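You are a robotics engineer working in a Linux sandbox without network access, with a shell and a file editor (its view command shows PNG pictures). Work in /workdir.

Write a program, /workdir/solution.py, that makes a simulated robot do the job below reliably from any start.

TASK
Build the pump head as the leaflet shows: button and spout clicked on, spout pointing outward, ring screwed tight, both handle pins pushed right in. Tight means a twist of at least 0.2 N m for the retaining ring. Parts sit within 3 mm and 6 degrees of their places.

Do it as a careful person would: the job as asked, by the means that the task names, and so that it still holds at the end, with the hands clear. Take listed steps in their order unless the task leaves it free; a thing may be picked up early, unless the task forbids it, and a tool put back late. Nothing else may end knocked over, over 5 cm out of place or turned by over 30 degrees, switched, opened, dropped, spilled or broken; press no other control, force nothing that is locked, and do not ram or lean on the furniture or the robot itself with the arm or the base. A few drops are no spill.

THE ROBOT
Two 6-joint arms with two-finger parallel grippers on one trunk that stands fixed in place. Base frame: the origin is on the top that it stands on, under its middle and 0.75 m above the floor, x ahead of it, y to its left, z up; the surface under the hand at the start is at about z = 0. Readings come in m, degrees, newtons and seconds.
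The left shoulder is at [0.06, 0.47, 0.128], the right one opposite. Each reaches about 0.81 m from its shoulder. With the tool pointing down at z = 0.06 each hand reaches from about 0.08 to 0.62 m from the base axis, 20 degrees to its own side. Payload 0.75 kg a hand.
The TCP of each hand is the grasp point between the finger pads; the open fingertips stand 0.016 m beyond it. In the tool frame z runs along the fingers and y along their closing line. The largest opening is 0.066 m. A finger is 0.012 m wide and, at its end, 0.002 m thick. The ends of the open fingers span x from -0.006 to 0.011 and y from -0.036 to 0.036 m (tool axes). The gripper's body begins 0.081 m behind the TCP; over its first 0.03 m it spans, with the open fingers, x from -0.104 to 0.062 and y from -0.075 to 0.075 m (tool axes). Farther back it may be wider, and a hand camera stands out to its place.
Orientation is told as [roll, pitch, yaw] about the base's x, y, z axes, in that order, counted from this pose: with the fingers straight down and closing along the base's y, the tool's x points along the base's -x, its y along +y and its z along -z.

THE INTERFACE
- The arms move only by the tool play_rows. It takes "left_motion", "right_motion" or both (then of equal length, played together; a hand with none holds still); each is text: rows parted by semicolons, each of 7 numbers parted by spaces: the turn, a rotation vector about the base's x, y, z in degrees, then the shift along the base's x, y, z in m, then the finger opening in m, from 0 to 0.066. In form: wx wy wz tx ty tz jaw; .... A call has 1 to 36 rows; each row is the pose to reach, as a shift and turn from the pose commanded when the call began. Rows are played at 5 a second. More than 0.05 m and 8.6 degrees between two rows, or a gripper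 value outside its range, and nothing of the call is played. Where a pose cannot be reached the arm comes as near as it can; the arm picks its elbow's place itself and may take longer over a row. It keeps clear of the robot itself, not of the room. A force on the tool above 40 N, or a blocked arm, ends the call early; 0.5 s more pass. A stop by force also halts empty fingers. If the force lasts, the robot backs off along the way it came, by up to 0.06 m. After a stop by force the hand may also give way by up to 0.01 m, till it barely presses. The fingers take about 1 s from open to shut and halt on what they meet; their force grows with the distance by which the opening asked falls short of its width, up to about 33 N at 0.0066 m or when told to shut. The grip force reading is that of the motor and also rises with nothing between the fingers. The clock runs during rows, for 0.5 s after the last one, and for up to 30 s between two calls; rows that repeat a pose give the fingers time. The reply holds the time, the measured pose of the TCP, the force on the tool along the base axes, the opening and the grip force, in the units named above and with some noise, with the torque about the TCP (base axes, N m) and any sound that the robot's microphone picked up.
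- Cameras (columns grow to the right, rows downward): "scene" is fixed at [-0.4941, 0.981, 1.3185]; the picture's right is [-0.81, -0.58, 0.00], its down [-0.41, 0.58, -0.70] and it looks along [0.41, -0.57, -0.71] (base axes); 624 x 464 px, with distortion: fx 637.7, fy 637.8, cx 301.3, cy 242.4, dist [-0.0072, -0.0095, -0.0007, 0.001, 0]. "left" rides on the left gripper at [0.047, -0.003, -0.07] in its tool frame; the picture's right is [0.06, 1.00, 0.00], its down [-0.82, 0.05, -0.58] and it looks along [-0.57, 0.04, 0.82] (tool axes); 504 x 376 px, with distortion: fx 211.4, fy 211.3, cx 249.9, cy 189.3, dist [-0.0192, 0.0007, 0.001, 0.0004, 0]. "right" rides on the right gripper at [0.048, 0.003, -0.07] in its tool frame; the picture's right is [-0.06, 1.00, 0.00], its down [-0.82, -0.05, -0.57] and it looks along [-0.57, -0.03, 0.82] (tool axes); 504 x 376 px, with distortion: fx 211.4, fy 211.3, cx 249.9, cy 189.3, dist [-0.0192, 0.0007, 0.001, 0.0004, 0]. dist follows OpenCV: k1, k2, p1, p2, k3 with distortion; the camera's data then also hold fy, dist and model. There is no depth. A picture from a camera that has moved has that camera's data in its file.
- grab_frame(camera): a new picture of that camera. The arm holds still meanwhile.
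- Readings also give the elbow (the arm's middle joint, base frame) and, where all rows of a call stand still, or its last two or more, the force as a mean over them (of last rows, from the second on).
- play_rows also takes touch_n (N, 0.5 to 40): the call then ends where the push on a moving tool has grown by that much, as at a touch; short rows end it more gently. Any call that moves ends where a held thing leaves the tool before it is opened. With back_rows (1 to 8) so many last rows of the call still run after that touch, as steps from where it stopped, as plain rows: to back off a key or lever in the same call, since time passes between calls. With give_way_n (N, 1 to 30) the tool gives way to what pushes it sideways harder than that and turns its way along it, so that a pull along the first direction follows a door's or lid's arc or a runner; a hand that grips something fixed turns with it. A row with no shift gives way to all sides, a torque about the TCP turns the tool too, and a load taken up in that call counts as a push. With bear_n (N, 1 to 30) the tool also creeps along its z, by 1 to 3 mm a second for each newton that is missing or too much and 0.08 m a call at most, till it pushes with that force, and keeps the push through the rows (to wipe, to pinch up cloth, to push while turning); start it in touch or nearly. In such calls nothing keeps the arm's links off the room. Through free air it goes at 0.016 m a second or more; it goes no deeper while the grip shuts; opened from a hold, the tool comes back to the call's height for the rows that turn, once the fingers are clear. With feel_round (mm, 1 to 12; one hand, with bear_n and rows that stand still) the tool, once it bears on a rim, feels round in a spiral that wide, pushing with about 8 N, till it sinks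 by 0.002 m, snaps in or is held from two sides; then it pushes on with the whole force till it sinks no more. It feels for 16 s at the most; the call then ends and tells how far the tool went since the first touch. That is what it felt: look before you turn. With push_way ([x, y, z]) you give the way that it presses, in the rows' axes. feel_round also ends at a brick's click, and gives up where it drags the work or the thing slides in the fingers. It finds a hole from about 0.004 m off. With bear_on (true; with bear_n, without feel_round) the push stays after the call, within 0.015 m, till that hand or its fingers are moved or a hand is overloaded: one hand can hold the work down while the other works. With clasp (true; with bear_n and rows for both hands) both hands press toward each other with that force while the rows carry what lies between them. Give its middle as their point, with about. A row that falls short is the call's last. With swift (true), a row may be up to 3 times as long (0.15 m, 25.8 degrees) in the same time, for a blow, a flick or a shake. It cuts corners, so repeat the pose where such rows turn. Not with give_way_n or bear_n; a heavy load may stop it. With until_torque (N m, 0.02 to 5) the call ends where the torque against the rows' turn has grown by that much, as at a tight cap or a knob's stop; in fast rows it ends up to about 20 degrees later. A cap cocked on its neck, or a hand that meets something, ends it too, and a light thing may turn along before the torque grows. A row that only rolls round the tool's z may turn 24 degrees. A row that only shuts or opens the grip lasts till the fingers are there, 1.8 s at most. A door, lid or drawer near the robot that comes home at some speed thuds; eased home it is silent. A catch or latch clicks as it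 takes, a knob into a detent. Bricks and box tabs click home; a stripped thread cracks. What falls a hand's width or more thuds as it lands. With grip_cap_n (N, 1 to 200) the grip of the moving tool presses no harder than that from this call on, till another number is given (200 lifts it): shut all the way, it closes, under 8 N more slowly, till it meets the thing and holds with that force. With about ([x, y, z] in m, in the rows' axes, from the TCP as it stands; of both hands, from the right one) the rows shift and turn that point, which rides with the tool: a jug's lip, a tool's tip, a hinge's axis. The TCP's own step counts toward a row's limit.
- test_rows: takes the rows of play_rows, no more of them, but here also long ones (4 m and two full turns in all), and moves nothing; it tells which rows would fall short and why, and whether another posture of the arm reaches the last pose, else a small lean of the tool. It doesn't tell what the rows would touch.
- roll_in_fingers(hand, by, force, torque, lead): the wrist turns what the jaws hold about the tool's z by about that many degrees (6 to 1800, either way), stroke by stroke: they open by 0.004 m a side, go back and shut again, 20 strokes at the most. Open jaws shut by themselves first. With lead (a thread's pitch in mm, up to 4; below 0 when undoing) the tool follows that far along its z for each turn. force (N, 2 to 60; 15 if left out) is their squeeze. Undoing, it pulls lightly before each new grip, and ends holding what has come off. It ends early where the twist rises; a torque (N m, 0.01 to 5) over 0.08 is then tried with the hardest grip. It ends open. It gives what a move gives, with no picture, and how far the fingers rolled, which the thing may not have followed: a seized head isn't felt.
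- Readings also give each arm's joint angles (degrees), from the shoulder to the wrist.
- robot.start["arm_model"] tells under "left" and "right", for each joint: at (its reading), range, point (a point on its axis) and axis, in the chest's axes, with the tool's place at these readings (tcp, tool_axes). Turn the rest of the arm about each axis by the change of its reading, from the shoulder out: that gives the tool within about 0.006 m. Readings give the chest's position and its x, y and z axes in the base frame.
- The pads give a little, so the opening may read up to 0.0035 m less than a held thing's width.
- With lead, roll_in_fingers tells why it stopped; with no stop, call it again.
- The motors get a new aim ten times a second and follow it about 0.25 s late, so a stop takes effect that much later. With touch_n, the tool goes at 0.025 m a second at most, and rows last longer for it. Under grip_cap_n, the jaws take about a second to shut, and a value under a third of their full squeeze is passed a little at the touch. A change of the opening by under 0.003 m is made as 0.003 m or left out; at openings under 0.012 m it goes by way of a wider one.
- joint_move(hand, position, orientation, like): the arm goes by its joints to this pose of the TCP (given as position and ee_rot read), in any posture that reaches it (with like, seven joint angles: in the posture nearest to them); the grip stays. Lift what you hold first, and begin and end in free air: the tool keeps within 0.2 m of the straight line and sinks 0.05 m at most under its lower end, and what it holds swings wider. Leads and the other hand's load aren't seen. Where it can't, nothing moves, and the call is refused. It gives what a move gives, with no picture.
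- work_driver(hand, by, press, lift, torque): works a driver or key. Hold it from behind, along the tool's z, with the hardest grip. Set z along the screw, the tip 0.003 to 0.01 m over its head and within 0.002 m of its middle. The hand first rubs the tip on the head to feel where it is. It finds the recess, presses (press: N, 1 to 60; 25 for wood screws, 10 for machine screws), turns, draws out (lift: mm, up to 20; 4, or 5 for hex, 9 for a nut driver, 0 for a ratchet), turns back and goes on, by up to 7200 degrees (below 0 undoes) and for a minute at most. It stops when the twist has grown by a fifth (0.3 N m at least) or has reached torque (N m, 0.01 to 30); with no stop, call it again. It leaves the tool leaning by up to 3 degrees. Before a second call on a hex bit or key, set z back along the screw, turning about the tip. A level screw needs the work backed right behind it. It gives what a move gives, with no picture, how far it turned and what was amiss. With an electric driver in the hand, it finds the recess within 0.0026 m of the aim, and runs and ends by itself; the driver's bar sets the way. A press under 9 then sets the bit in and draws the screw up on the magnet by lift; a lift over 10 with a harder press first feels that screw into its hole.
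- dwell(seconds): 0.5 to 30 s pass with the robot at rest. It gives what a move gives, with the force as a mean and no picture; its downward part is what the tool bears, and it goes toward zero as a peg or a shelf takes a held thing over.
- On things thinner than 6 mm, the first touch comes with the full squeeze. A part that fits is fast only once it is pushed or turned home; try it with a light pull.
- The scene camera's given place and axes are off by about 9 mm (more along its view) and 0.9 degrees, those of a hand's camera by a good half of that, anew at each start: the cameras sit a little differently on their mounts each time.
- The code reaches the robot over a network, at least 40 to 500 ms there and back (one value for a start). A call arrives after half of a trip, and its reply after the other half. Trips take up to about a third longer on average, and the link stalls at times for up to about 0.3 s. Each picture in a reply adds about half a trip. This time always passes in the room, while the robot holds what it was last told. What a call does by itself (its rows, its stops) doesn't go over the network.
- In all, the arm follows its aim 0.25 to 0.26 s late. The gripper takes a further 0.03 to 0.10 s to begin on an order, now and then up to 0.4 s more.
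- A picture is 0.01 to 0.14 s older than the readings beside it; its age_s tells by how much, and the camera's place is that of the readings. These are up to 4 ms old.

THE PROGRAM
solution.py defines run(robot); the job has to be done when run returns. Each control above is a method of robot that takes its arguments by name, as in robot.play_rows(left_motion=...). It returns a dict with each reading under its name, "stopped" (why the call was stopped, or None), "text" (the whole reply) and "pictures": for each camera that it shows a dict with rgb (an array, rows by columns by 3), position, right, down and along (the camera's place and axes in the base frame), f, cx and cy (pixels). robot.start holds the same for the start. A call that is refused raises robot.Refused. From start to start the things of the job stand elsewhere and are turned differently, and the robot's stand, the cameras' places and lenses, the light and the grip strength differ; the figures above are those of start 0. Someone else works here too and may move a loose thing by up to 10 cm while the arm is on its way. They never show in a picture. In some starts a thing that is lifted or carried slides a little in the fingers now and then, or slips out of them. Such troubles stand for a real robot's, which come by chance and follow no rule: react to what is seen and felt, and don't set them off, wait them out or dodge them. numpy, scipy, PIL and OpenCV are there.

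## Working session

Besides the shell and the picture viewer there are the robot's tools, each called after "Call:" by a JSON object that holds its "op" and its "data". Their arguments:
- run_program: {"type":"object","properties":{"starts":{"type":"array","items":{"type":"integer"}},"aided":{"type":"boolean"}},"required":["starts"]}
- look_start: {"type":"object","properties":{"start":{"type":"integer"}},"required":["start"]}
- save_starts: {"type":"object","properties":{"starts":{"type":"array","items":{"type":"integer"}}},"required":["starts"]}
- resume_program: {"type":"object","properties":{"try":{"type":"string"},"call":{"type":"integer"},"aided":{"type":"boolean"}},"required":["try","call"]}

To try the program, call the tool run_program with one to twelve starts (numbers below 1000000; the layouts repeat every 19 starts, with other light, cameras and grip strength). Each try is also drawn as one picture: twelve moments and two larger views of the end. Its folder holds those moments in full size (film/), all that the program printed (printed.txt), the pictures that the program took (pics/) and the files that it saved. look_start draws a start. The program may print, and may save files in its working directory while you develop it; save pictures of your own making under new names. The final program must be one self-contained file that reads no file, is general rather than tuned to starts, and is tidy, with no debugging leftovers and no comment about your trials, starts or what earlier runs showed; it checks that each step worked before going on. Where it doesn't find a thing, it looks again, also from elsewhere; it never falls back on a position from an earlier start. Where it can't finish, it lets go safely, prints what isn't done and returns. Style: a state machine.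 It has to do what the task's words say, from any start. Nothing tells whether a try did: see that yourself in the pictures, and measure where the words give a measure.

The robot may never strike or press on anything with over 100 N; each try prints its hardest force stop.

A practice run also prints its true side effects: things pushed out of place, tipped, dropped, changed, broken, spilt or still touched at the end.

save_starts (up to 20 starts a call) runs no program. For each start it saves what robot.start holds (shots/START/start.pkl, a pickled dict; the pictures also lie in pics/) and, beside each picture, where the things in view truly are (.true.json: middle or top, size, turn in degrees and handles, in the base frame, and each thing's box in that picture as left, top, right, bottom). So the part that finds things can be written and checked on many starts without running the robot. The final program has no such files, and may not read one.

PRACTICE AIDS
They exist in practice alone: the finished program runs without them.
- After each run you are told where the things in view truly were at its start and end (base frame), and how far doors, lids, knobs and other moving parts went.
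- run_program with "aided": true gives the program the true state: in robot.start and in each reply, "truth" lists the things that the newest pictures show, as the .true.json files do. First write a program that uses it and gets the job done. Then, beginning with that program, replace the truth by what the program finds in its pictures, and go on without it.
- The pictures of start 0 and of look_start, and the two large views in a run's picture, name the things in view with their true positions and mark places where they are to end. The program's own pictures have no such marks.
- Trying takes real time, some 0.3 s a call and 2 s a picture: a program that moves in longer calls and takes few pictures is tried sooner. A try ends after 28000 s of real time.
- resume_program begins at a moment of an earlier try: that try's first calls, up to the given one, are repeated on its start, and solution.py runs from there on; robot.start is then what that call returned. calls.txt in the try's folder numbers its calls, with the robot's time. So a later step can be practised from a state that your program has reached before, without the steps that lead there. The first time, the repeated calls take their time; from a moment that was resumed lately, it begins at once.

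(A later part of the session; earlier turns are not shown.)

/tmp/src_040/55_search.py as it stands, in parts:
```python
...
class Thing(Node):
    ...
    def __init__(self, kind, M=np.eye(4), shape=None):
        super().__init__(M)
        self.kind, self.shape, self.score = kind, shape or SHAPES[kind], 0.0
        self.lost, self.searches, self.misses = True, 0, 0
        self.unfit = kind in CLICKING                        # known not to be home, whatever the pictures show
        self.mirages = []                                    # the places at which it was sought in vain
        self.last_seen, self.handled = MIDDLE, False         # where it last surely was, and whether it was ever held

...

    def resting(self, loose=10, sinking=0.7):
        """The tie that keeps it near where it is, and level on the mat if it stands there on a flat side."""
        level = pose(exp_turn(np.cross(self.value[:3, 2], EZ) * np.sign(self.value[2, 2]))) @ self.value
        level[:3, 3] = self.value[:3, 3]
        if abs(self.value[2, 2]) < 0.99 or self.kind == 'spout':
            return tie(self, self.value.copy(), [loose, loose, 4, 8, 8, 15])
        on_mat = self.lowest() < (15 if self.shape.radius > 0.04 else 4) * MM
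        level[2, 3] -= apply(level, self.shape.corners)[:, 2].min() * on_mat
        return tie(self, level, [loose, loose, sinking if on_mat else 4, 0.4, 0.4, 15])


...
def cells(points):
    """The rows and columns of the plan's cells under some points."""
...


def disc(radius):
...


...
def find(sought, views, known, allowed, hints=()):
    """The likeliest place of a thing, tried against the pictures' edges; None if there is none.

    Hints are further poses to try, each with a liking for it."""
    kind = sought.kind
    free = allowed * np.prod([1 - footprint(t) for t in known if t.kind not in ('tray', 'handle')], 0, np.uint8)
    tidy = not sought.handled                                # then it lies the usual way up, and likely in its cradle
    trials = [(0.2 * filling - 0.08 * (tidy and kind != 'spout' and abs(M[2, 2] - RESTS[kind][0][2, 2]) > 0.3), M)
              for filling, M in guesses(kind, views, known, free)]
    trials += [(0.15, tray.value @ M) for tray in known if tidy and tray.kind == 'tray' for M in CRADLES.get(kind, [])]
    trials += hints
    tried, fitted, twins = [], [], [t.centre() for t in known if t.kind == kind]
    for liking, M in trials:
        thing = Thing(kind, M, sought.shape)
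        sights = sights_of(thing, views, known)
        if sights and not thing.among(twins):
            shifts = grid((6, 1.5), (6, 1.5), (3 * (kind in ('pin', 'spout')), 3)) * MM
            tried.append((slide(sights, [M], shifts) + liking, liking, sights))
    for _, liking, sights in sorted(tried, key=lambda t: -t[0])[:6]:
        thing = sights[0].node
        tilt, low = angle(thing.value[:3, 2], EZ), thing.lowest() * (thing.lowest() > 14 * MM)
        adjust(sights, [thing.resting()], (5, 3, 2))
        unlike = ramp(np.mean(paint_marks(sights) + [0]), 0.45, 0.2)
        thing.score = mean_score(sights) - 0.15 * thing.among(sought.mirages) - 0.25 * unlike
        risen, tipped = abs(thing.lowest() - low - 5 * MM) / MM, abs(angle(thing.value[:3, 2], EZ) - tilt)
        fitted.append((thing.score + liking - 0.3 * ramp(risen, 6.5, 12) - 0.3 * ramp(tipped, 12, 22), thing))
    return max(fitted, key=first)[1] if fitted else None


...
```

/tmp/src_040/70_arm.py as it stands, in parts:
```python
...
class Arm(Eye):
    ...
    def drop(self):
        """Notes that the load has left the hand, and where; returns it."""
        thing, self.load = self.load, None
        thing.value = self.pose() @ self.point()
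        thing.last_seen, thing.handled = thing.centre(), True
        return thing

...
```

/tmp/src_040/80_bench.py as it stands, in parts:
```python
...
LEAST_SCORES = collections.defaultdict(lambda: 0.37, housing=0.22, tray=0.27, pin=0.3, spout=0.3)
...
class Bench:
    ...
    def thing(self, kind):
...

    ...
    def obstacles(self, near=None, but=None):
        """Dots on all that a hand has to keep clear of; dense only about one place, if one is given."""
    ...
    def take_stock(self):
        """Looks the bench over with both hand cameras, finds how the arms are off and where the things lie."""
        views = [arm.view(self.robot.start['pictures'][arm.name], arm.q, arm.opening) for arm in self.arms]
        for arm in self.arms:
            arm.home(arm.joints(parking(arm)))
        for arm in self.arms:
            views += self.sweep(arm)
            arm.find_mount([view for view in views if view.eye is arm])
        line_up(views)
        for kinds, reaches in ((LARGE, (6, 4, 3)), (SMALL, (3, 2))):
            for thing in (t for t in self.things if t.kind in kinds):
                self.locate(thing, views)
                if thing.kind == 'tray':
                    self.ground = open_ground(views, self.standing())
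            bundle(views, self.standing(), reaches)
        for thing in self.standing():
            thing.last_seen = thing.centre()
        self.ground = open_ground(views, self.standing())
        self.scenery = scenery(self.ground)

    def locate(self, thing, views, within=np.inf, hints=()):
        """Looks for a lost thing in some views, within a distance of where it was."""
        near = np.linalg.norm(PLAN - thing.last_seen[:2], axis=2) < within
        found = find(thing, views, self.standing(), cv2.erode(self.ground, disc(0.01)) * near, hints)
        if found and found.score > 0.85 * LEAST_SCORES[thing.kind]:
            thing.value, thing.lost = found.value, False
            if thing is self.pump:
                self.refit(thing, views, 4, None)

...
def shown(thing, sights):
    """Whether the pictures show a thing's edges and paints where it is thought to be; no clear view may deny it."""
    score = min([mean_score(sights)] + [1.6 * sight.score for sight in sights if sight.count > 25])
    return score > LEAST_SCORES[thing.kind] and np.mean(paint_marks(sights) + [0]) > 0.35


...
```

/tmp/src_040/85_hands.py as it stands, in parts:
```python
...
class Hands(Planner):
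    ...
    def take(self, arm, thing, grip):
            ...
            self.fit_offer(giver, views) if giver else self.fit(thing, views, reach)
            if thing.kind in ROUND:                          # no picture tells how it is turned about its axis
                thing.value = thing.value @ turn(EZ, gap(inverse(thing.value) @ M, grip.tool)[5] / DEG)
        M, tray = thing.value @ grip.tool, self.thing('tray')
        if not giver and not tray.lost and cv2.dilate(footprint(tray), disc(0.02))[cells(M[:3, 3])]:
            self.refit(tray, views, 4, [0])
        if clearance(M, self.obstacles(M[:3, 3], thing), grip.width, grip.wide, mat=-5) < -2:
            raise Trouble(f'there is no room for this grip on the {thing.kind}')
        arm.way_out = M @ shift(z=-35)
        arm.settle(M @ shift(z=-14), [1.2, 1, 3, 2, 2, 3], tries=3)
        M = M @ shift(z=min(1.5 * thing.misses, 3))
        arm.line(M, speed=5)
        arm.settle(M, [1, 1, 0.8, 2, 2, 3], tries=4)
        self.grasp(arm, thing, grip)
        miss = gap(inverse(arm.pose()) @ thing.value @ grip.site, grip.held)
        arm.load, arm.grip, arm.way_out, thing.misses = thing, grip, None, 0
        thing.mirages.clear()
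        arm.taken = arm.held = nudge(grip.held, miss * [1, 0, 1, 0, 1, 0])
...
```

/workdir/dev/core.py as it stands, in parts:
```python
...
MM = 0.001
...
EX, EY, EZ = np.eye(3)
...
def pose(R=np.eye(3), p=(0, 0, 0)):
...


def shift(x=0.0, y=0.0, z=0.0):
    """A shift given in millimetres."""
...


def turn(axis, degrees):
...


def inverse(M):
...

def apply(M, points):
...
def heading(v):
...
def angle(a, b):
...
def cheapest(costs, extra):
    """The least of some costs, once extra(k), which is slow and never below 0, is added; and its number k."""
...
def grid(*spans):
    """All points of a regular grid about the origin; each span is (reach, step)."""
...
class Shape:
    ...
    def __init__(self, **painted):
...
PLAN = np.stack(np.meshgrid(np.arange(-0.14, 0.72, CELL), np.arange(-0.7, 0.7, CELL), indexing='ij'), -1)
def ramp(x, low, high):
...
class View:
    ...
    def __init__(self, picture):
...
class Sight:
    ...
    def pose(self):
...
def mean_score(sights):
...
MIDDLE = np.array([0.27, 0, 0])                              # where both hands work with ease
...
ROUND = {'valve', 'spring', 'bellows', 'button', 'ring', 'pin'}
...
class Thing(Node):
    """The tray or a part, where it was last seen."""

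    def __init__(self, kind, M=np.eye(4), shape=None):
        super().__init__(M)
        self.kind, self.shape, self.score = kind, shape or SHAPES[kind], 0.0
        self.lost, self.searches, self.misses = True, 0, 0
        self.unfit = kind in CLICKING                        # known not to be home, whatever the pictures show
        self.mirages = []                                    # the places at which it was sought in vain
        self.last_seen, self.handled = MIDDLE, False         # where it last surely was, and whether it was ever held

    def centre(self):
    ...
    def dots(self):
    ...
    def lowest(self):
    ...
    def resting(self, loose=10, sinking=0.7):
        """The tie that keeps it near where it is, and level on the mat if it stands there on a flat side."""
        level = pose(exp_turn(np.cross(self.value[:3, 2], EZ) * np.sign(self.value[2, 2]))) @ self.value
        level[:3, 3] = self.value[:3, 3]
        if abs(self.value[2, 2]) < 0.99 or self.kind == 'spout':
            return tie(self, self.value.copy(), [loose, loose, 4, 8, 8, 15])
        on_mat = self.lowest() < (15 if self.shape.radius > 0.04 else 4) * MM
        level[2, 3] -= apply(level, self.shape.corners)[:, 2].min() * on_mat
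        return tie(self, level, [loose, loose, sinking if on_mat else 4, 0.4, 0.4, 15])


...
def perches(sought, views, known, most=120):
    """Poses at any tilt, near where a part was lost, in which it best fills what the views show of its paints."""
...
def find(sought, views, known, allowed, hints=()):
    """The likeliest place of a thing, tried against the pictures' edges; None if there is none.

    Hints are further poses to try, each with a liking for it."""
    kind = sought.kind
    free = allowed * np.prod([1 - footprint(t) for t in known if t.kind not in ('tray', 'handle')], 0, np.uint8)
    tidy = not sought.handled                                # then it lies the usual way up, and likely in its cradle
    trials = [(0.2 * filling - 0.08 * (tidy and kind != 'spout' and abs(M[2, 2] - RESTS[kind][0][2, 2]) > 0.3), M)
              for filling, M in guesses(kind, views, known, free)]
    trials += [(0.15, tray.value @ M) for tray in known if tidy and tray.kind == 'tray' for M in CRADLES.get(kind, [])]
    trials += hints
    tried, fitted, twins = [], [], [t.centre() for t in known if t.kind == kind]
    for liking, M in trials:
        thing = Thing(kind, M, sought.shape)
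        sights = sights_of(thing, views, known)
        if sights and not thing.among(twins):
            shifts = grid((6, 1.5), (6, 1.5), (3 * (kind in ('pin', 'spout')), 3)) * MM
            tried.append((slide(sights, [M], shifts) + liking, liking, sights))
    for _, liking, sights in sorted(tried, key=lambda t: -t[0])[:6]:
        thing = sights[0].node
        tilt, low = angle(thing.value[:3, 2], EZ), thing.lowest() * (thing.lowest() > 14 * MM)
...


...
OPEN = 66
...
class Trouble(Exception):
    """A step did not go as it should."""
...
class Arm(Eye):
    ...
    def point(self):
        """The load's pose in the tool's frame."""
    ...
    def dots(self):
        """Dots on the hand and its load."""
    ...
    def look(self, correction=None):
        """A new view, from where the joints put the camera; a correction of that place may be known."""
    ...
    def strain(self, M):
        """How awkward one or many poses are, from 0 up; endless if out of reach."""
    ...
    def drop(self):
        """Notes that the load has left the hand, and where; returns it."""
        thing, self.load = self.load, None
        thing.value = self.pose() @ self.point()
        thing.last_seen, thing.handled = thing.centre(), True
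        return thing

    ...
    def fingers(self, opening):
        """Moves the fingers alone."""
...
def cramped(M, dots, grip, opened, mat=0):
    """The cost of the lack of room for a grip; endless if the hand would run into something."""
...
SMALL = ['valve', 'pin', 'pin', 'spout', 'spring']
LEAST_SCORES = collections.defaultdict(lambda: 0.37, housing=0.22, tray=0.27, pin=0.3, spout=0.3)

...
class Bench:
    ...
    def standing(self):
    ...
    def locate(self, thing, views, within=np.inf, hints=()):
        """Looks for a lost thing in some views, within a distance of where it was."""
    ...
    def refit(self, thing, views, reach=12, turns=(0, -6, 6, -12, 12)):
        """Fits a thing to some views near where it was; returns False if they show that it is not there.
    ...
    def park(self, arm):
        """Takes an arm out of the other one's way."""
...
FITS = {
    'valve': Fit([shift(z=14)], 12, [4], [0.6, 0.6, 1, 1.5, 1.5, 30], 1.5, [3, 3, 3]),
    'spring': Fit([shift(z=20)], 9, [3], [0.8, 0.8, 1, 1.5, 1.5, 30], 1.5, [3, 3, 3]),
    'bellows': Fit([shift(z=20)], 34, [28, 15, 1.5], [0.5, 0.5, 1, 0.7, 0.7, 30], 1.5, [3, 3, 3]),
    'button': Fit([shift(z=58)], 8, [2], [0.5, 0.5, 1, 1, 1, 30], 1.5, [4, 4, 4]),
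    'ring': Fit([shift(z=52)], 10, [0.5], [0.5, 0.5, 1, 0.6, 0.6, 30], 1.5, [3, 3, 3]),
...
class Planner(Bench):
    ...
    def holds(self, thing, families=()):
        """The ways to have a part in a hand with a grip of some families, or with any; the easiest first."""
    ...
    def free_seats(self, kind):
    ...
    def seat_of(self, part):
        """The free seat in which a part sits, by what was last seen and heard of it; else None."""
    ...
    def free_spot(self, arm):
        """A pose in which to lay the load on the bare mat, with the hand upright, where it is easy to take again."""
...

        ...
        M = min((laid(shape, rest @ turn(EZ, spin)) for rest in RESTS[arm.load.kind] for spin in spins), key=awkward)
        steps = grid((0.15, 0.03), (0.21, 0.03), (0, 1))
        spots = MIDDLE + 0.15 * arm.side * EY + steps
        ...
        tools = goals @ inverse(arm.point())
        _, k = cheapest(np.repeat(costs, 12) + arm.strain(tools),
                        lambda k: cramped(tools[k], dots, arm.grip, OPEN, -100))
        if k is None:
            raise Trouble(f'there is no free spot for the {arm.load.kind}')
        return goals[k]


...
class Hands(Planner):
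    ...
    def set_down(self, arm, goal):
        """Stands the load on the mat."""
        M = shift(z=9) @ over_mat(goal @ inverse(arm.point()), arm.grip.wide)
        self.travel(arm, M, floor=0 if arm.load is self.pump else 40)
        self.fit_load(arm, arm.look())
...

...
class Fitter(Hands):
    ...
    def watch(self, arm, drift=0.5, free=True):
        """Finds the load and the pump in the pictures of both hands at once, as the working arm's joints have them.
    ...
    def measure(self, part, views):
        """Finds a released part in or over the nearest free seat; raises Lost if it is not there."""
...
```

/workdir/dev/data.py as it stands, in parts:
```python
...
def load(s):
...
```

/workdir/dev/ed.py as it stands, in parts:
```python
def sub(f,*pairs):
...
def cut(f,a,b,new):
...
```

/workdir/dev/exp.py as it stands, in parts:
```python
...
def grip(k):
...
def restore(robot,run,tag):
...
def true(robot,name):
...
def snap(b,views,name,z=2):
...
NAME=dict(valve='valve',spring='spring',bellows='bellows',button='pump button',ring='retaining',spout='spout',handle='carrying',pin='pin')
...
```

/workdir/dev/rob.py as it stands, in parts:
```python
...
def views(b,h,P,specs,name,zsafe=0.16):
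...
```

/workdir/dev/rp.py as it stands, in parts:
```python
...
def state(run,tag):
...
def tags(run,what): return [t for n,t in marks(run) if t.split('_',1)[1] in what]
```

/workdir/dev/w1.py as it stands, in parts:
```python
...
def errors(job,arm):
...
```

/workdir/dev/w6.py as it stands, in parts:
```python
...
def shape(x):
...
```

View /workdir/v/a.png

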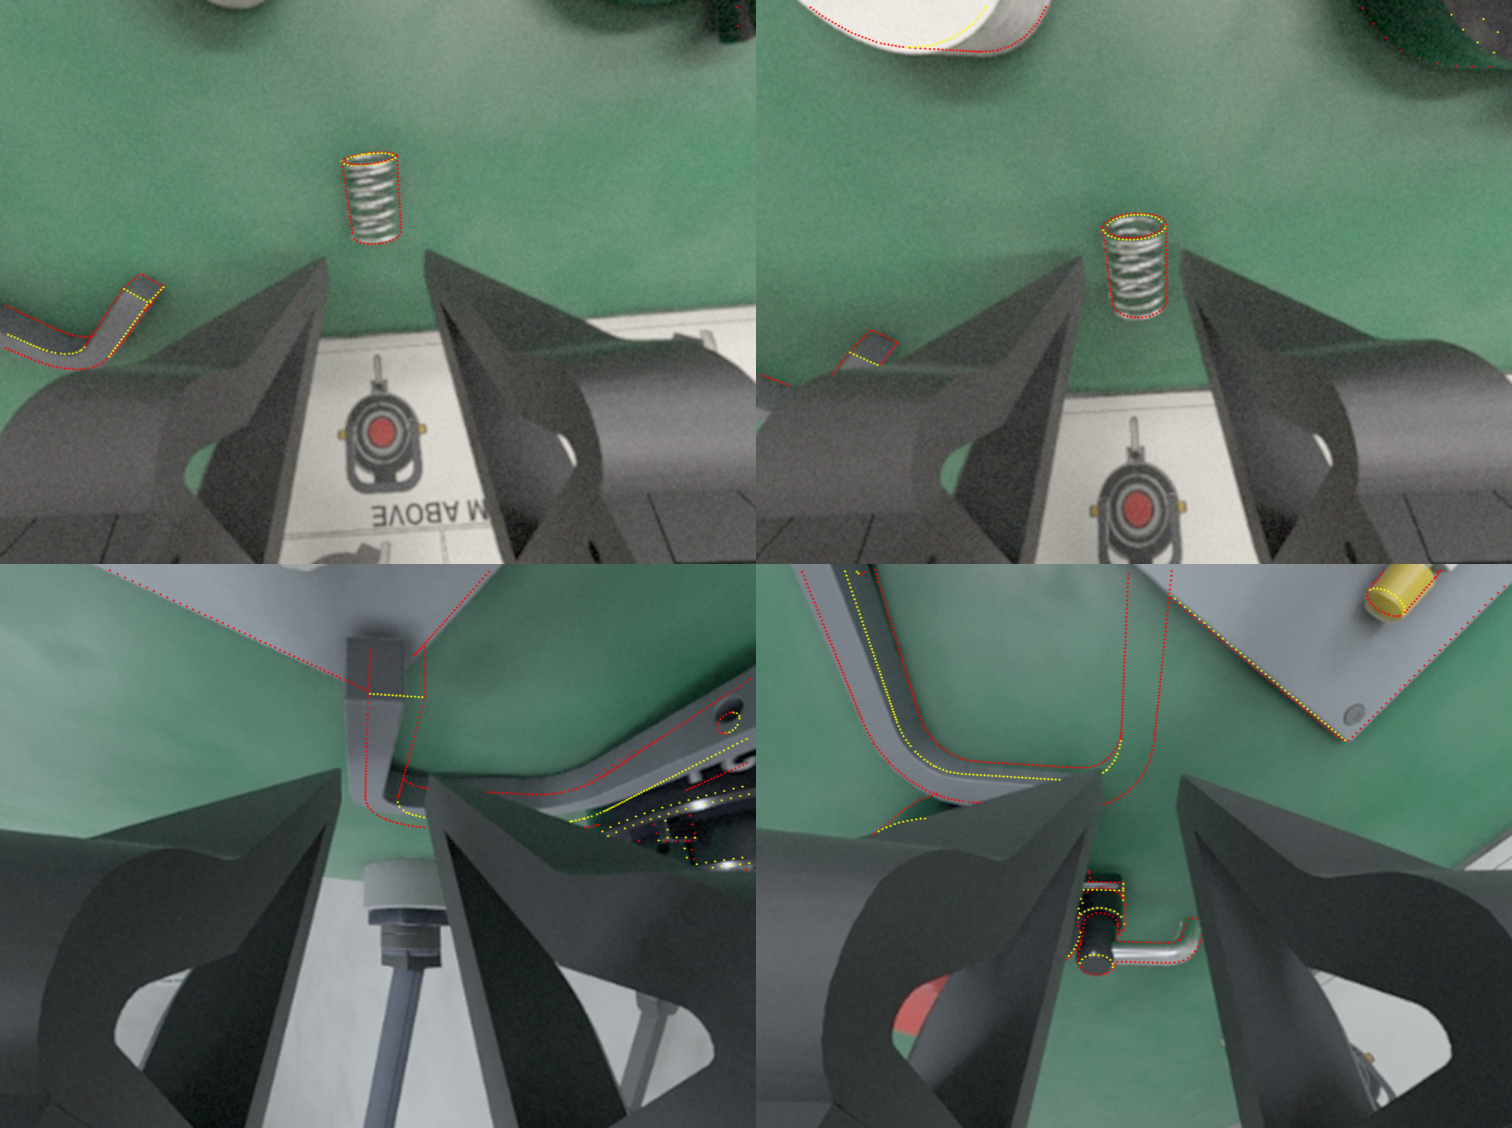

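```bash
cd /workdir/dev; export OMP_NUM_THREADS=1 OPENBLAS_NUM_THREADS=1 PYTHONPATH=.:$PYTHONPATH; python3 - <<'E'
from ed import *
sub('70_arm.py',('''        """Notes that the load has left the hand, and where; returns it."""
        thing, self.load = self.load, None
''','''        """Notes that the load has left the grip, and where; returns it. It may still be between the fingers."""
        thing, self.load, self.way_out = self.load, None, self.pose() @ shift(z=-30)
'''))
sub('85_hands.py',('''        """Stands the load on the mat."""
''','''        """Stands the load on the mat."""
        self.park(arm.other)
'''))
sub('80_bench.py',("housing=0.22, tray=0.27, pin=0.3, spout=0.3)","housing=0.22, tray=0.27, spring=0.25, pin=0.3, spout=0.3)"))
cut('82_plans.py',"        steps = grid((0.15, 0.03), (0.21, 0.03), (0, 1))","        _, k = cheapest(np.repeat(costs, 12)",'''        steps = np.repeat(grid((0.18, 0.02), (0.3, 0.02), (0, 1)), 12, 0)
        goals = np.array([pose(p=MIDDLE + 0.15 * arm.side * EY + step) @ turn(EZ, 30 * k) @ M
                          for k, step in enumerate(steps)])
        tools = goals @ inverse(arm.point())
        outlines = goals[:, :2, :3] @ shape.dots[shape.few[::2]].T + goals[:, :2, 3:]
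        free = cKDTree(dots[:, :2]).query(outlines.transpose(0, 2, 1), distance_upper_bound=0.06)[0].min(1)
        costs = np.sum((steps / 0.12) ** 2, 1) + np.where(free > 0.012, 10 * ramp(free, 0.06, 0.012), np.inf)
''')
cut('82_plans.py',"        _, k = cheapest(np.repeat(costs, 12)","        if k is None:\n            raise Trouble(f'there is no free",'''        _, k = cheapest(costs + arm.strain(tools), lambda k: cramped(tools[k], dots, arm.grip, OPEN, -100))
''')
sub('55_search.py',("if abs(self.value[2, 2]) < 0.99 or self.kind == 'spout':","if abs(self.value[2, 2]) < 0.99 or self.kind == 'spout' or self.kind == 'handle' and self.handled:"),
("""        thing = Thing(kind, M, sought.shape)
""","""        thing = Thing(kind, M, sought.shape, sought.handled)
"""),("def __init__(self, kind, M=np.eye(4), shape=None):","def __init__(self, kind, M=np.eye(4), shape=None, handled=False):"),
("self.last_seen, self.handled = MIDDLE, False         # where","self.last_seen, self.handled = MIDDLE, handled       # where"))
E
cd ..; python3 build.py; python3 dev/lint.py; cd dev; cat > ps3.py <<'E'
"replays given searches, listing the fitted candidates: ps3.py RUN TAG..."
from rp import *
import core
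run=sys.argv[1]
for tag in sys.argv[2:]:
    job,it=state(run,tag); t=job.part; views=[]
    for n,a in it:
        views.append(a.look())
        if len(views)==3: break
    job.refit(job.pump,views); known=job.standing()
    hints=[(0.05,job.pump.value@seat@shift(z=out)) for seat in job.free_seats(t.kind) for out in (0,*FITS[t.kind].stages)]
    hints+=[(-0.05,M) for M in perches(t,views,known)]
    ms=core.mean_score
    def spy(s):
        r=ms(s); th=s[0].node
        if os.environ.get('V'): print('   cand',(th.centre()/MM).round(),'tilt %d low %.1f sc %.2f'%(angle(th.value[:3,2],EZ),th.lowest()/MM,r))
        return r
    core.mean_score=spy; job.locate(t,views,0.18,hints); core.mean_score=ms
    print(tag,t.kind,'lost' if t.lost else 'ok',(t.centre()/MM).round(),'tilt %d yaw %d'%(angle(t.value[:3,2],EZ),heading(t.value[:3,0])),[((np.array(c)/MM).round(),y,ti) for c,y,ti,_ in true(job.robot,NAME[t.kind])])
E
V=1 python3 ps3.py 040_start61 195_search; V=1 python3 ps3.py 040_start60 189_search 324_search;  V=1 python3 ps3.py 040_start67 641_search 756_search
```

```text
self attrs never set: set()
set but never read: set()
long lines: [] 2445
   cand [ 198. -198.   24.] tilt 164 low -0.1 sc 0.58
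   cand [ 199. -199.   23.] tilt 163 low -1.0 sc 0.49
   cand [ 199. -198.   22.] tilt 160 low -1.8 sc 0.41
   cand [ 199. -196.   24.] tilt 159 low 0.7 sc 0.49
   cand [ 198. -198.   24.] tilt 157 low 1.0 sc 0.37
   cand [ 196. -197.   25.] tilt 87 low -0.3 sc 0.32
195_search bellows ok [ 198. -198.   24.] tilt 164 yaw 119 [(array([ 196., -202.,   23.]), -24.0, 0)]
   cand [345. -64.   9.] tilt 92 low -2.9 sc 0.26
   cand [225.  35.  42.] tilt 0 low 25.3 sc 0.18
   cand [225.  31.  39.] tilt 0 low 22.1 sc 0.22
   cand [344. -64.  11.] tilt 90 low -0.7 sc 0.23
   cand [345. -65.  10.] tilt 95 low -3.2 sc 0.26
   cand [355. -63.  12.] tilt 88 low -0.3 sc 0.24
189_search spring ok [344. -64.  11.] tilt 90 yaw -108 [(array([345., -63.,  11.]), 91.0, 90)]
   cand [345. -65.  11.] tilt 92 low -1.1 sc 0.29
   cand [345. -65.  12.] tilt 87 low -0.7 sc 0.30
   cand [224.  44.  37.] tilt 0 low 20.4 sc 0.26
   cand [238.  39.  34.] tilt 0 low 17.2 sc 0.24
   cand [345. -65.  12.] tilt 87 low -0.3 sc 0.30
   cand [350. -65.  12.] tilt 89 low 0.6 sc 0.19
324_search spring ok [224.  44.  37.] tilt 0 yaw 30 [(array([345., -63.,  11.]), 91.0, 90)]
   cand [213. 124.  11.] tilt 4 low 0.5 sc 0.43
   cand [212. 125.  13.] tilt 5 low 1.5 sc 0.53
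   cand [213. 124.  18.] tilt 11 low -0.6 sc 0.33
   cand [212. 125.  20.] tilt 15 low 0.1 sc 0.28
   cand [212. 125.  21.] tilt 10 low 3.1 sc 0.34
   cand [214. 126.  16.] tilt 10 low -1.1 sc 0.25
641_search handle lost [210. 117.  14.] tilt 1 yaw 29 [(array([212., 125.,  12.]), 119.0, 6)]
   cand [213. 124.  10.] tilt 3 low 0.6 sc 0.43
   cand [212. 125.  13.] tilt 5 low 1.5 sc 0.52
   cand [218. 138.  11.] tilt 4 low -0.6 sc 0.25
   cand [213. 125.  18.] tilt 11 low -0.4 sc 0.34
   cand [212. 126.  20.] tilt 15 low 0.7 sc 0.29
   cand [212. 125.  21.] tilt 10 low 2.9 sc 0.35
756_search handle lost [227. 121.   8.] tilt 0 yaw 118 [(array([212., 125.,  12.]), 119.0, 6)]
```

```bash
cd /workdir/dev; export OMP_NUM_THREADS=1 OPENBLAS_NUM_THREADS=1 PYTHONPATH=.:$PYTHONPATH; python3 - <<'E'
from rp import *
import core
job,it=state('040_start61','195_search'); t=job.part; views=[]
for n,a in it:
    views.append(a.look())
    if len(views)==3: break
print(t.last_seen)
sl=core.slide; T=[]
def slide(s,poses,*a,**k):
    r=sl(s,poses,*a,**k); th=s[0].node
    if th.kind=='bellows': T.append((r,angle(th.value[:3,2],EZ),(apply(poses[0],th.shape.centre)/MM).round(),(th.centre()/MM).round(),len(s)))
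    return r
core.slide=slide
job.locate(t,views,0.18,[])
for x in T:
    if x[1]<1: print(x)
print(sorted(T,key=lambda x:-x[0])[:3])
E
```

```text
[ 0.25 -0.02  0.11]
(np.float64(0.36667921605190423), np.float64(0.0), array([ 200., -192.,   23.]), array([ 200., -198.,   23.]), 2)
(np.float64(0.12384670043171632), np.float64(0.0), array([324., 128.,  31.]), array([330., 134.,  31.]), 12)
(np.float64(0.288280389985651), np.float64(0.0), array([276., 144.,  31.]), array([282., 144.,  31.]), 8)
(np.float64(0.09007853845488956), np.float64(0.0), array([272., 124.,  31.]), array([278., 127.,  31.]), 8)
(np.float64(0.09554317675115595), np.float64(0.0), array([ 220., -196.,   23.]), array([ 216., -199.,   23.]), 4)
(np.float64(0.03314639678842569), np.float64(0.0), array([356., 124.,  31.]), array([355., 130.,  31.]), 12)
[(np.float64(0.8269224309281096), np.float64(156.0), array([ 204., -192.,   23.]), array([ 200., -198.,   23.]), 2), (np.float64(0.8117560502045996), np.float64(156.0), array([ 204., -192.,   23.]), array([ 200., -198.,   23.]), 2), (np.float64(0.7922243308546019), np.float64(156.0), array([ 204., -192.,   23.]), array([ 200., -196.,   23.]), 2)]
```

```bash
cd /workdir/dev; export OMP_NUM_THREADS=1 OPENBLAS_NUM_THREADS=1 PYTHONPATH=.:$PYTHONPATH; python3 - <<'E'
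from ed import *
sub('80_bench.py',("tray=0.27, spring=0.25, pin","tray=0.27, pin"),
("""        near = np.linalg.norm(PLAN - thing.last_seen[:2], axis=2) < within
        found = find(thing, views, self.standing(), cv2.erode(self.ground, disc(0.01)) * near, hints)
        if found and found.score > 0.85 * LEAST_SCORES[thing.kind]:
""","""        beyond = np.linalg.norm(PLAN - thing.last_seen[:2], axis=2) - within
        found = find(thing, views, self.standing(), cv2.erode(self.ground, disc(0.01)) * (beyond < 0.03), hints)
        if found and found.score > 0.85 * LEAST_SCORES[thing.kind] and beyond[cells(found.centre())] < 0:
"""),
("    return score > LEAST_SCORES[thing.kind] and np.mean","    return score > LEAST_SCORES[thing.kind] * thing.clearness() and np.mean"))
sub('55_search.py',("""    def resting(self""",'''    def clearness(self):
        """How well its outline can show; that of a spring which has fallen over is mostly gaps."""
        return 0.65 if self.kind == 'spring' and self.handled and abs(self.value[2, 2]) < 0.7 else 1

    def resting(self'''),
("thing.score = mean_score(sights) - 0.15","thing.score = mean_score(sights) / thing.clearness() - 0.15"),
("# where it last surely was, and whether it was ever held","# where it last surely was; whether a hand was at it"))
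sub('85_hands.py',("        arm.way_out = M @ shift(z=-35)\n","        arm.way_out, thing.handled = M @ shift(z=-35), True\n"))
sub('70_arm.py',("thing.last_seen, thing.handled = thing.centre(), True","thing.last_seen = thing.centre()"))
E
cd ..; python3 build.py; python3 dev/lint.py; cd dev;  python3 ps3.py 040_start61 195_search; python3 ps3.py 040_start60 189_search 251_search 324_search; python3 - <<'E'
from rp import *
job,it=state('040_start60','261_fetch'); t=job.part; views=[]
for n,a in it:
    views.append(a.look()); print(n,job.refit(t,views,25 if len(views)==1 else 4))
# free spots
for run,tag in (('040_start67','620_relay'),('040_start64','770_relay')):
    job,it=state(run,tag); h=job.holds(job.part)[0]; arm=h.arm; arm.load=job.part; arm.grip=h.grip; arm.held=arm.taken=h.grip.held
    t0=time.time(); M=job.free_spot(arm); d=job.obstacles(); print(run,arm.name,(M[:3,3]/MM).round(),cKDTree(d[:,:2]).query(apply(M,job.part.shape.dots)[:,:2])[0].min(),time.time()-t0)
E
for s in 61 66 68; do grep -n -B3 -A3 "check: \|relay: \|fetch: the pin" ../runs/040_start$s/log.txt | cut -c1-170 | grep -v "== " | head -24; echo; done
```

```text
self attrs never set: set()
set but never read: set()
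long lines: [] 2449
195_search bellows lost [248. -19. 112.] tilt 0 yaw -131 [(array([ 196., -202.,   23.]), -24.0, 0)]
189_search spring ok [344. -64.  11.] tilt 90 yaw -108 [(array([345., -63.,  11.]), 91.0, 90)]
251_search spring ok [344. -64.  12.] tilt 90 yaw 151 [(array([345., -63.,  11.]), 91.0, 90)]
324_search spring lost [346. -64.   7.] tilt 89 yaw 29 [(array([345., -63.,  11.]), 91.0, 90)]
269 True
271 True
040_start67 left [123. 150.   0.] 0.0684024284176968 0.24658966064453125
040_start64 right [ 303. -190.    0.] 0.06003015741888056 0.27448272705078125
292-    fit housing sc [0.39 0.41] paint 0.86 at [247.  22.  39.] yaw 17 true (241 23 27 y112 t0)
293-    measure !! the spout is not where it was spout off [-2.5  1.3 -2.3  0.   0.2  1. ] sc [0.09 0.55] paint 0.65 true (319 55 37 y114 t0) | (241 23 27 y112 t0)
294:check: the spout is not where it was
297-    fit housing sc [0.44 0.45 0.4 ] paint 0.81 at [247.  21.  38.] yaw 23 true (241 23 27 y112 t0)
--
303-    fit spout sc [0.44 0.37] paint 0.77 at [322.  54.  30.] yaw 22 true (319 55 37 y114 t0)
304-    take left spout w 16.5 z [-0.06  0.11 -0.99] held [-1.4 -0.  -1.  -0.1  5.5  1.8]
305-    fit !! the spout is not where it was spout sc [0.3] paint 0.86 at [187. 143.  30.] yaw -30 true (179 146 37 y57 t0)
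306:relay: the spout is not where it was
309-    locate spout lost True sc 0.21 at [187. 143.  30.] z [-0.02  0.04  1.  ] true 
--
377-    fit !! the pin is not where it was pin sc [0.07] paint 0.00 at [183.  15.   7.] yaw 145 true (150 -38 6 y54 t81) (366 171 16 y93 t91)
378-    take !! the pin is not where it was left pin w 21.3 z [-0.12 -0.25 -0.96] held 
379:fetch: the pin is not where it was
382-    fit housing sc [0.5  0.5  0.39] paint 0.81 at [300.   2.  39.] yaw -60 true (285 20 27 y30 t0)

268:relay: no grip brings the pin to its place
271-    fit housing  at [328.   3.  37.] yaw -122 true (332 21 27 y-33 t0)

220-    fit !! the pin is not where it was pin sc [0.35] paint 0.34 at [306.  90.  59.] yaw -125 true (85 363 6 y-80 t90) (316 221 16 y93 t91)
221-    take !! the pin is not where it was left pin w 21.6 z [-0.13 -0.21 -0.97] held 
222:fetch: the pin is not where it was
225-    fit housing sc [0.43 0.45 0.39] paint 0.86 at [281.  19.  39.] yaw 63 true (269 -1 27 y153 t0)
--
229-    fit !! the pin is not where it was pin sc [0.11] paint 0.33 at [284. 137.  74.] yaw -2 true (85 363 6 y-80 t90) (316 221 16 y93 t91)
230-    take !! the pin is not where it was left pin w 21.6 z [-0.15 -0.   -0.99] held 
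231:fetch: the pin is not where it was
234-    locate pin lost False sc 0.61 at [ 87. 364.   7.] z [-0.99 -0.17 -0.01] true (85 363 6 y-80 t90) (316 221 16 y93 t91)
238:relay: no grip brings the pin to its place
241-    fit housing sc [0.41 0.44 0.42] paint 0.84 at [281.  19.  39.] yaw 63 true (269 -1 27 y153 t0)
--
245-    fit !! the pin is not where it was pin sc [0.32] paint 0.31 at [305.  90.  60.] yaw -124 true (85 363 6 y-80 t90) (316 221 16 y93 t91)
246-    take !! the pin is not where it was left pin w 21.8 z [-0.12 -0.21 -0.97] held 
247:fetch: the pin is not where it was
250-    fit housing sc [0.41 0.43 0.43] paint 0.87 at [281.  19.  39.] yaw 63 true (269 -1 27 y153 t0)
--
254-    fit !! the pin is not where it was pin sc [0.16] paint 0.02 at [283. 147.  55.] yaw -163 true (85 363 6 y-80 t90) (316 221 16 y93 t91)
255-    take !! the pin is not where it was left pin w 21.8 z [-0.49 -0.13 -0.86] held 
256:fetch: the pin is not where it was
259-    locate pin lost False sc 0.60 at [ 87. 364.   7.] z [-0.99 -0.16  0.01] true (85 363 6 y-80 t90) (316 221 16 y93 t91)
```

```bash
cd /workdir; sed -n '272,312p' runs/040_start61/log.txt | cut -c1-190 | grep -v "^== "; ls runs/040_start61 | grep "_spout.png"
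```

```text
    fit housing sc [0.46 0.43 0.51] paint 0.81 at [247.  22.  38.] yaw 21 true (241 23 27 y112 t0)
    locate spout lost False sc 0.58 at [462.  19.   6.] z [0.83 0.55 0.04] true (454 20 7 y118 t90)
    fit spout sc [0.64] paint 0.74 at [463.  18.   6.] yaw 117 true (454 20 7 y118 t90)
    fit spout sc [0.56 0.45] paint 0.66 at [461.  19.   8.] yaw 118 true (454 20 7 y118 t90)
    take left spout w 9.5 z [ 0.05 -0.19 -0.98] held [-0.1  0.1 -0.4 -1.1 -0.  -0.9]
    take right spout w 16.5 z [ 0.38  0.39 -0.84] held [ 0.5  0.   0.6 -0.   0.1  0.3]
    fit housing sc [0.51] paint 0.76 at [246.  19.  38.] yaw 21 true (241 23 27 y112 t0)
    fit housing sc [0.51] paint 0.79 at [247.  20.  38.] yaw 21 true (241 23 27 y112 t0)
    watch 697 [ 1.1 -0.6 74.6  0.1 -0.1 -3.7] sc [0.5  0.41 0.4  0.5  0.91 0.64] true (321 55 111 y110 t1) | (241 23 27 y112 t0)
    watch 700 [ 0.9  0.2 17.1 -0.  -0.2  0. ] sc [0.47 0.37 0.31 0.53 0.85 0.55] true (319 56 53 y114 t1) | (241 23 27 y112 t0)
    watch 704 [ 0.1  0.5 13.8  0.1 -0.1 -0.1] sc [0.47 0.36 0.29 0.52 0.84 0.53] true (319 56 50 y114 t1) | (241 23 27 y112 t0)
    watch 710 [ 0.5  0.1 12.6  0.2 -0.   0. ] sc [0.45 0.35 0.31 0.48 0.82 0.5 ] true (319 55 49 y114 t1) | (241 23 27 y112 t0)
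    watch 713 [ 0.1 -0.3  6.4  0.   0.   0.2] sc [0.44 0.34 0.31 0.5  0.81 0.49] true (319 55 43 y114 t1) | (241 23 27 y112 t0)
    press_home True
    fit housing sc [0.39 0.41] paint 0.86 at [247.  22.  39.] yaw 17 true (241 23 27 y112 t0)
    measure !! the spout is not where it was spout off [-2.5  1.3 -2.3  0.   0.2  1. ] sc [0.09 0.55] paint 0.65 true (319 55 37 y114 t0) | (241 23 27 y112 t0)
check: the spout is not where it was
    fit housing sc [0.44 0.45 0.4 ] paint 0.81 at [247.  21.  38.] yaw 23 true (241 23 27 y112 t0)
    locate spout lost False sc 0.49 at [326.  54.  39.] z [ 0.01 -0.13  0.99] true (319 55 37 y114 t0)
    fit spout sc [0.56] paint 0.78 at [322.  55.  31.] yaw 23 true (319 55 37 y114 t0)
    fit spout sc [0.44 0.37] paint 0.77 at [322.  54.  30.] yaw 22 true (319 55 37 y114 t0)
    take left spout w 16.5 z [-0.06  0.11 -0.99] held [-1.4 -0.  -1.  -0.1  5.5  1.8]
    fit !! the spout is not where it was spout sc [0.3] paint 0.86 at [187. 143.  30.] yaw -30 true (179 146 37 y57 t0)
relay: the spout is not where it was
    locate spout lost True sc 0.21 at [187. 143.  30.] z [-0.02  0.04  1.  ] true 
search: the spout is nowhere to be seen
lost0757_spout.png
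m0720_spout.png
m0895_spout.png
```

```bash
cd /workdir; python3 - <<'E'
import cv2, numpy as np
a=cv2.imread('runs/040_start61/m0720_spout.png'); b=cv2.imread('runs/040_start61/lost0757_spout.png')
b=np.pad(b,((0,0),(0,a.shape[1]-b.shape[1]),(0,0)))
cv2.imwrite('v/a.png',cv2.resize(np.vstack([a,b]),None,fx=0.75,fy=0.75,interpolation=cv2.INTER_AREA))
E
grep -h "measure" runs/03[789]*/log.txt runs/040*/log.txt | grep -c . ; grep -H "measure !!\|is not in its seat" runs/03[789]*/log.txt runs/040*/log.txt | cut -c6-190
```

```text
324
038_start43/log.txt:    measure !! the bellows is not where it was bellows off [ 1.  -1.2 -2.3 -0.6 -0.2  0.1] sc [0.6 0.3] paint 0.22 true (493 74 24 y116 t90) | (292 25 27 y-88 t0)
038_start43/log.txt:    measure !! the bellows is not where it was bellows off [ 0.3 -0.4 -2.3  0.2  0.7 -0. ] sc [0.6  0.35] paint 0.22 true (493 74 24 y116 t90) | (292 25 27 y-88 t0)
038_start47/log.txt:    measure !! the spout is not where it was spout off [-0.2  1.4  0.  -0.4  1.2  0. ] sc [0.18 0.56] paint 0.67 true (312 -73 37 y67 t0) | (237 -35 27 y62 t0)
040_start61/log.txt:    measure !! the spout is not where it was spout off [-2.5  1.3 -2.3  0.   0.2  1. ] sc [0.09 0.55] paint 0.65 true (319 55 37 y114 t0) | (241 23 27 y112 t0)
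```

View /workdir/v/a.png

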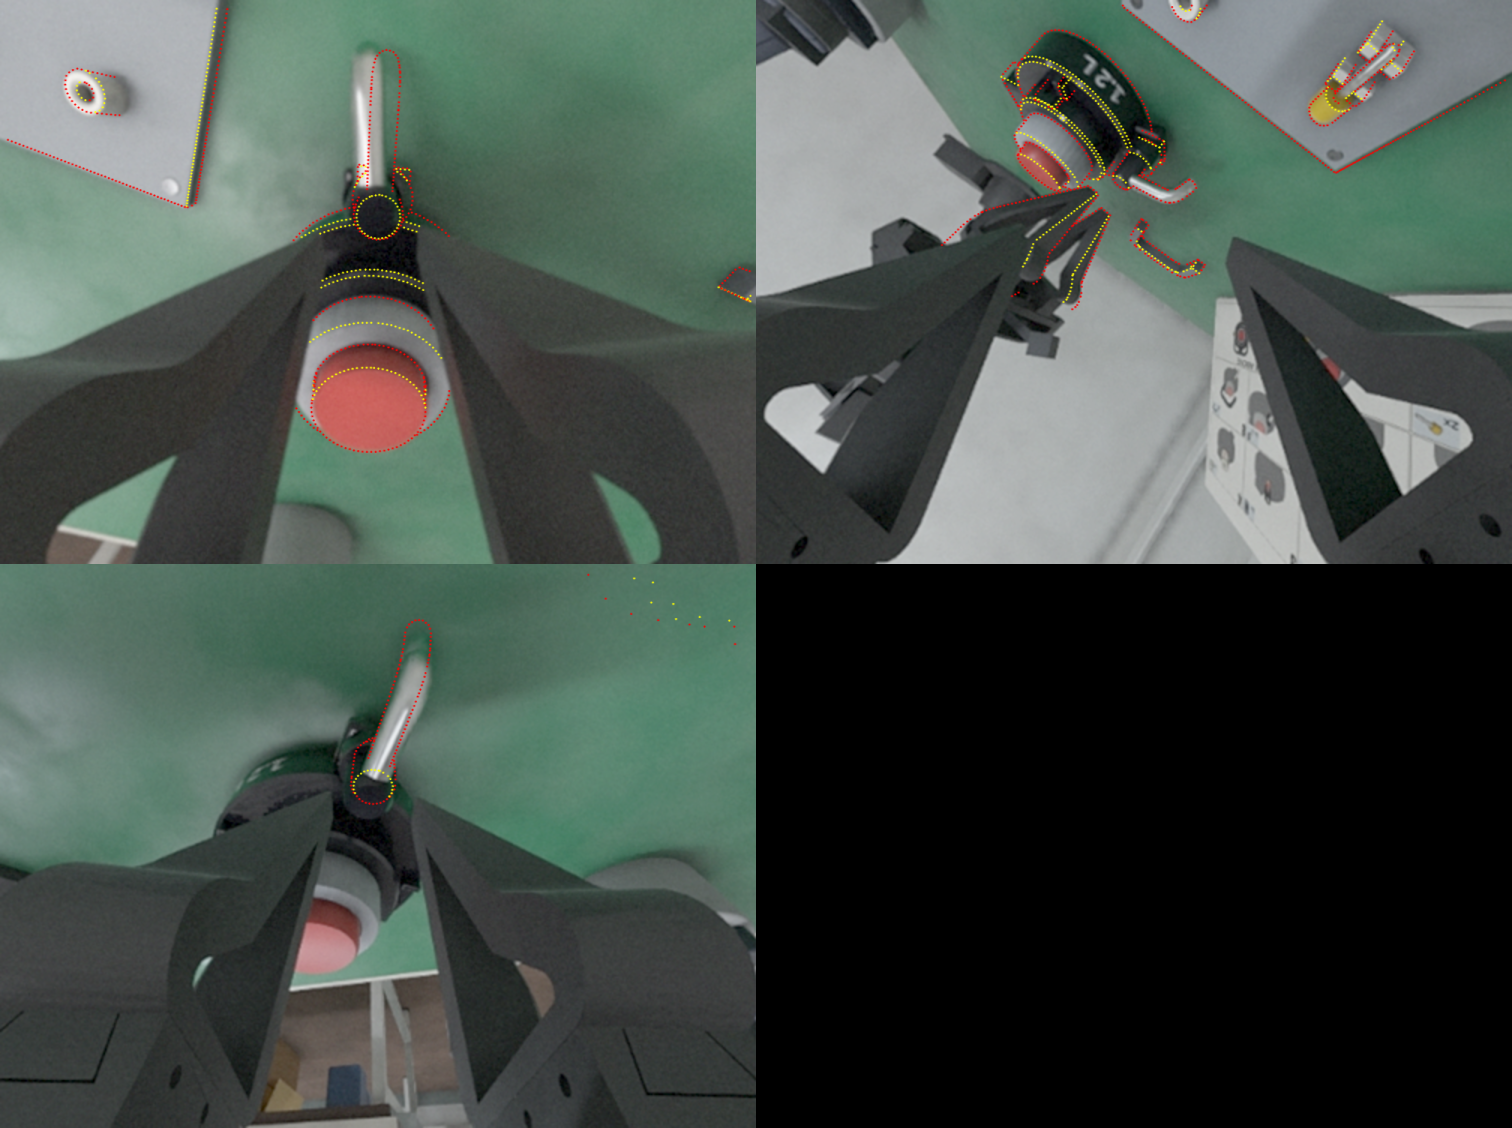

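```bash
cd /workdir/dev; export OMP_NUM_THREADS=1 OPENBLAS_NUM_THREADS=1 PYTHONPATH=.:$PYTHONPATH; cat > m1.py <<'E'
"replays the checks after inserts: m1.py RUN..."
from rp import *
import core
from multiprocessing import Pool
wrap=lambda a:(a+180)%360-180
def one(c):
    run,tag=c; job,it=state(run,tag); t=job.part
    if not job.lookout: return
    arm=job.option.arm; y0=heading(job.pump.value[:3,0]); p0=job.pump.value[:2,3].copy(); k=0
    for n,a in it:
        k+=1
        if k==2: break
    views=[arm.look(),arm.other.look(job.lookout)]; S=[]; sh=core.shown
    def shown(th,s): S[:]=[x.score for x in s if x.weight]; return sh(th,s)
    core.shown=shown
    try: job.measure(t,views); ok=job.seat_of(t) is not None
    except Trouble: ok=None
    core.shown=sh
    H=true(job.robot,'housing'); T=true(job.robot,NAME[t.kind])
    if not H: return
    off=min((job.off(t,s) for s in FITS[t.kind].seats),key=lambda o:np.linalg.norm(o[:3]))
    ty=wrap(T[0][1]-H[0][1]) if T and t.kind not in ROUND else 0
    return run,tag,t.kind,ok,wrap(y0-H[0][1]+90),wrap(heading(job.pump.value[:3,0])-H[0][1]+90),np.linalg.norm(job.pump.value[:2,3]-p0)/MM,off,min(S),ty
if __name__=='__main__':
    kinds=[a for a in sys.argv[1:] if a in NAME] or list(NAME)
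    C=[(d.split('/')[-1],t) for r in sys.argv[1:] for d in sorted(glob.glob(f'/workdir/runs/{r}_*')) for t in tags(d.split('/')[-1],['check'])]
    C=[c for c in C if restore(None,*c).part.kind in kinds]
    with Pool(2) as p: R=[r for r in p.map(one,C,4) if r]
    for k in kinds:
        Q=[r for r in R if r[2]==k]
        if not Q: continue
        f=lambda x:np.percentile(np.abs(x),[50,90,100]).round(1)
        print(k,len(Q),'yaw err before',f([r[4] for r in Q]),'after',f([r[5] for r in Q]),'moved',f([r[6] for r in Q]),'off max',np.abs([r[7] for r in Q]).max(0).round(1),'least sc %.2f'%min(r[8] for r in Q),'rel yaw err',f([r[7][5]-r[9] for r in Q]) if k not in ROUND else '')
    for r in R:
        if not r[3]: print(r[0],r[1],r[2],r[3],r[7].round(1),'%.2f'%r[8])
E
time python3 m1.py 037 038 039 040
```

```text
valve 40 yaw err before [0.5 1.1 1.3] after [0.4 1.  1.4] moved [0.3 0.5 0.5] off max [0.7 1.  1.2 1.7 1.3 0.2] least sc 0.46 rel yaw err 
spring 38 yaw err before [0.5 0.9 1.1] after [0.5 0.9 1. ] moved [0.3 0.5 0.8] off max [1.4 1.9 1.9 1.8 2.  0.4] least sc 0.38 rel yaw err 
bellows 32 yaw err before [0.4 0.9 1.3] after [0.5 0.9 1.2] moved [0.2 0.4 0.9] off max [1.  1.6 1.1 2.  2.2 0.3] least sc 0.51 rel yaw err 
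button 29 yaw err before [0.4 1.  1.2] after [0.3 1.  1.1] moved [0.3 1.3 1.6] off max [1.  1.6 1.4 2.2 2.1 0.6] least sc 0.40 rel yaw err 
ring 27 yaw err before [0.3 1.  1.2] after [0.3 1.  1.3] moved [0.4 0.6 1.3] off max [0.6 0.7 1.1 1.7 2.2 0.7] least sc 0.31 rel yaw err 
spout 25 yaw err before [0.7 1.2 4.2] after [0.5 1.3 4.1] moved [0.6 1.1 1.8] off max [2.5 1.7 2.5 1.3 1.8 2. ] least sc 0.09 rel yaw err [0.6 2.  5. ]
handle 22 yaw err before [0.5 1.  1.7] after [0.4 1.  1.8] moved [1.4 2.6 2.9] off max [1.1 0.5 1.9 1.2 1.  0.6] least sc 0.34 rel yaw err [0.3 0.6 1.2]
pin 44 yaw err before [0.5 1.4 2.7] after [0.6 1.3 2. ] moved [0.3 0.8 1.6] off max [ 1.3  1.5 13.8  1.3  0.6  0.2] least sc 0.29 rel yaw err 
038_start47 733_check spout None [-0.2  1.4  0.  -0.4  1.2  0. ] 0.18
040_start61 718_check spout None [-2.5  1.3 -2.3  0.   0.2  1. ] 0.09
real	0m24.864s
user	0m42.712s
sys	0m3.065s
```

```bash
cd /workdir/dev; export OMP_NUM_THREADS=1 OPENBLAS_NUM_THREADS=1 PYTHONPATH=.:$PYTHONPATH; python3 - <<'E'
from rp import *
run='040_start61'; tag=[t for t in tags(run,['insert']) if 680<int(t.split('_')[0])<700][0]
job,it=state(run,tag); arm=job.option.arm; job.lookout=None; last=None; count=0
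print(tag,heading(job.pump.value[:3,0]),job.pump.value[:3,3], gap(arm.held,arm.grip.held)/UNITS, arm.errors.value/DEG)
for n,a in it:
    if a is arm.other and last==(n-1,arm):
        if count==0: job.fit(job.pump,[a.look()],25,turns=range(-6,7,2)); print('fit',heading(job.pump.value[:3,0]),job.pump.value[:3,3]/MM)
        vs=job.watch(arm,[6,1.5,0.5][min(count,2)]); count+=1
        print(n,'pump yaw %.1f'%heading(job.pump.value[:3,0]),(job.pump.value[:3,3]/MM).round(1),'load yaw %.1f'%heading(arm.load.value[:3,0]),(gap(arm.held,arm.grip.held)/UNITS).round(1),'look',(gap(job.lookout.value,np.eye(4))[3:]/DEG).round(1),(arm.q/DEG).round())
        if count==4: snap(job,vs,'/workdir/v/w1')
    last=n,a
E
python3 -c "
import cv2
a=cv2.imread('/workdir/v/w1.png'); cv2.imwrite('/workdir/v/a.png',cv2.resize(a,None,fx=1500/a.shape[1],fy=1500/a.shape[1],interpolation=cv2.INTER_AREA))"
```

```text
684_insert 21.227016744780613 [0.25 0.02 0.  ] [ 0.49  0.02  0.64 -0.03  0.05  0.3 ] [ 0.17  0.14 -0.23 -1.48 -0.83 -1.46  0.12 -0.    0.    0.04]
fit 21.675407638400547 [245.85  19.03  -0.44]
697 pump yaw 21.8 [245.5  21.1  -0.8] load yaw 18.1 [ 0.6  0.   0.8 -0.6 -0.1  3.4] look [-0.   0.2  0.2] [  67.   41.   46.   -6.   86. -133.]
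700 pump yaw 21.7 [244.9  20.9  -0.3] load yaw 21.7 [ 0.7  0.   0.4 -0.6  0.   3.4] look [-0.1  0.3  0.2] [  67.   41.   57.   -5.   75. -135.]
704 pump yaw 21.9 [245.   20.6  -0.3] load yaw 21.8 [ 0.7  0.   0.6 -0.6 -0.   3.3] look [-0.1  0.3  0.2] [  67.   41.   58.   -5.   75. -135.]
710 pump yaw 21.8 [244.6  20.6   0. ] load yaw 21.7 [ 0.7  0.   0.7 -0.6 -0.   3.4] look [-0.1  0.3  0.2] [  67.   41.   58.   -5.   75. -135.]
713 pump yaw 21.7 [245.   20.5  -0.1] load yaw 21.9 [ 0.7  0.   0.5 -0.6  0.   3.4] look [-0.1  0.3  0.2] [  67.   42.   58.   -5.   74. -135.]
```

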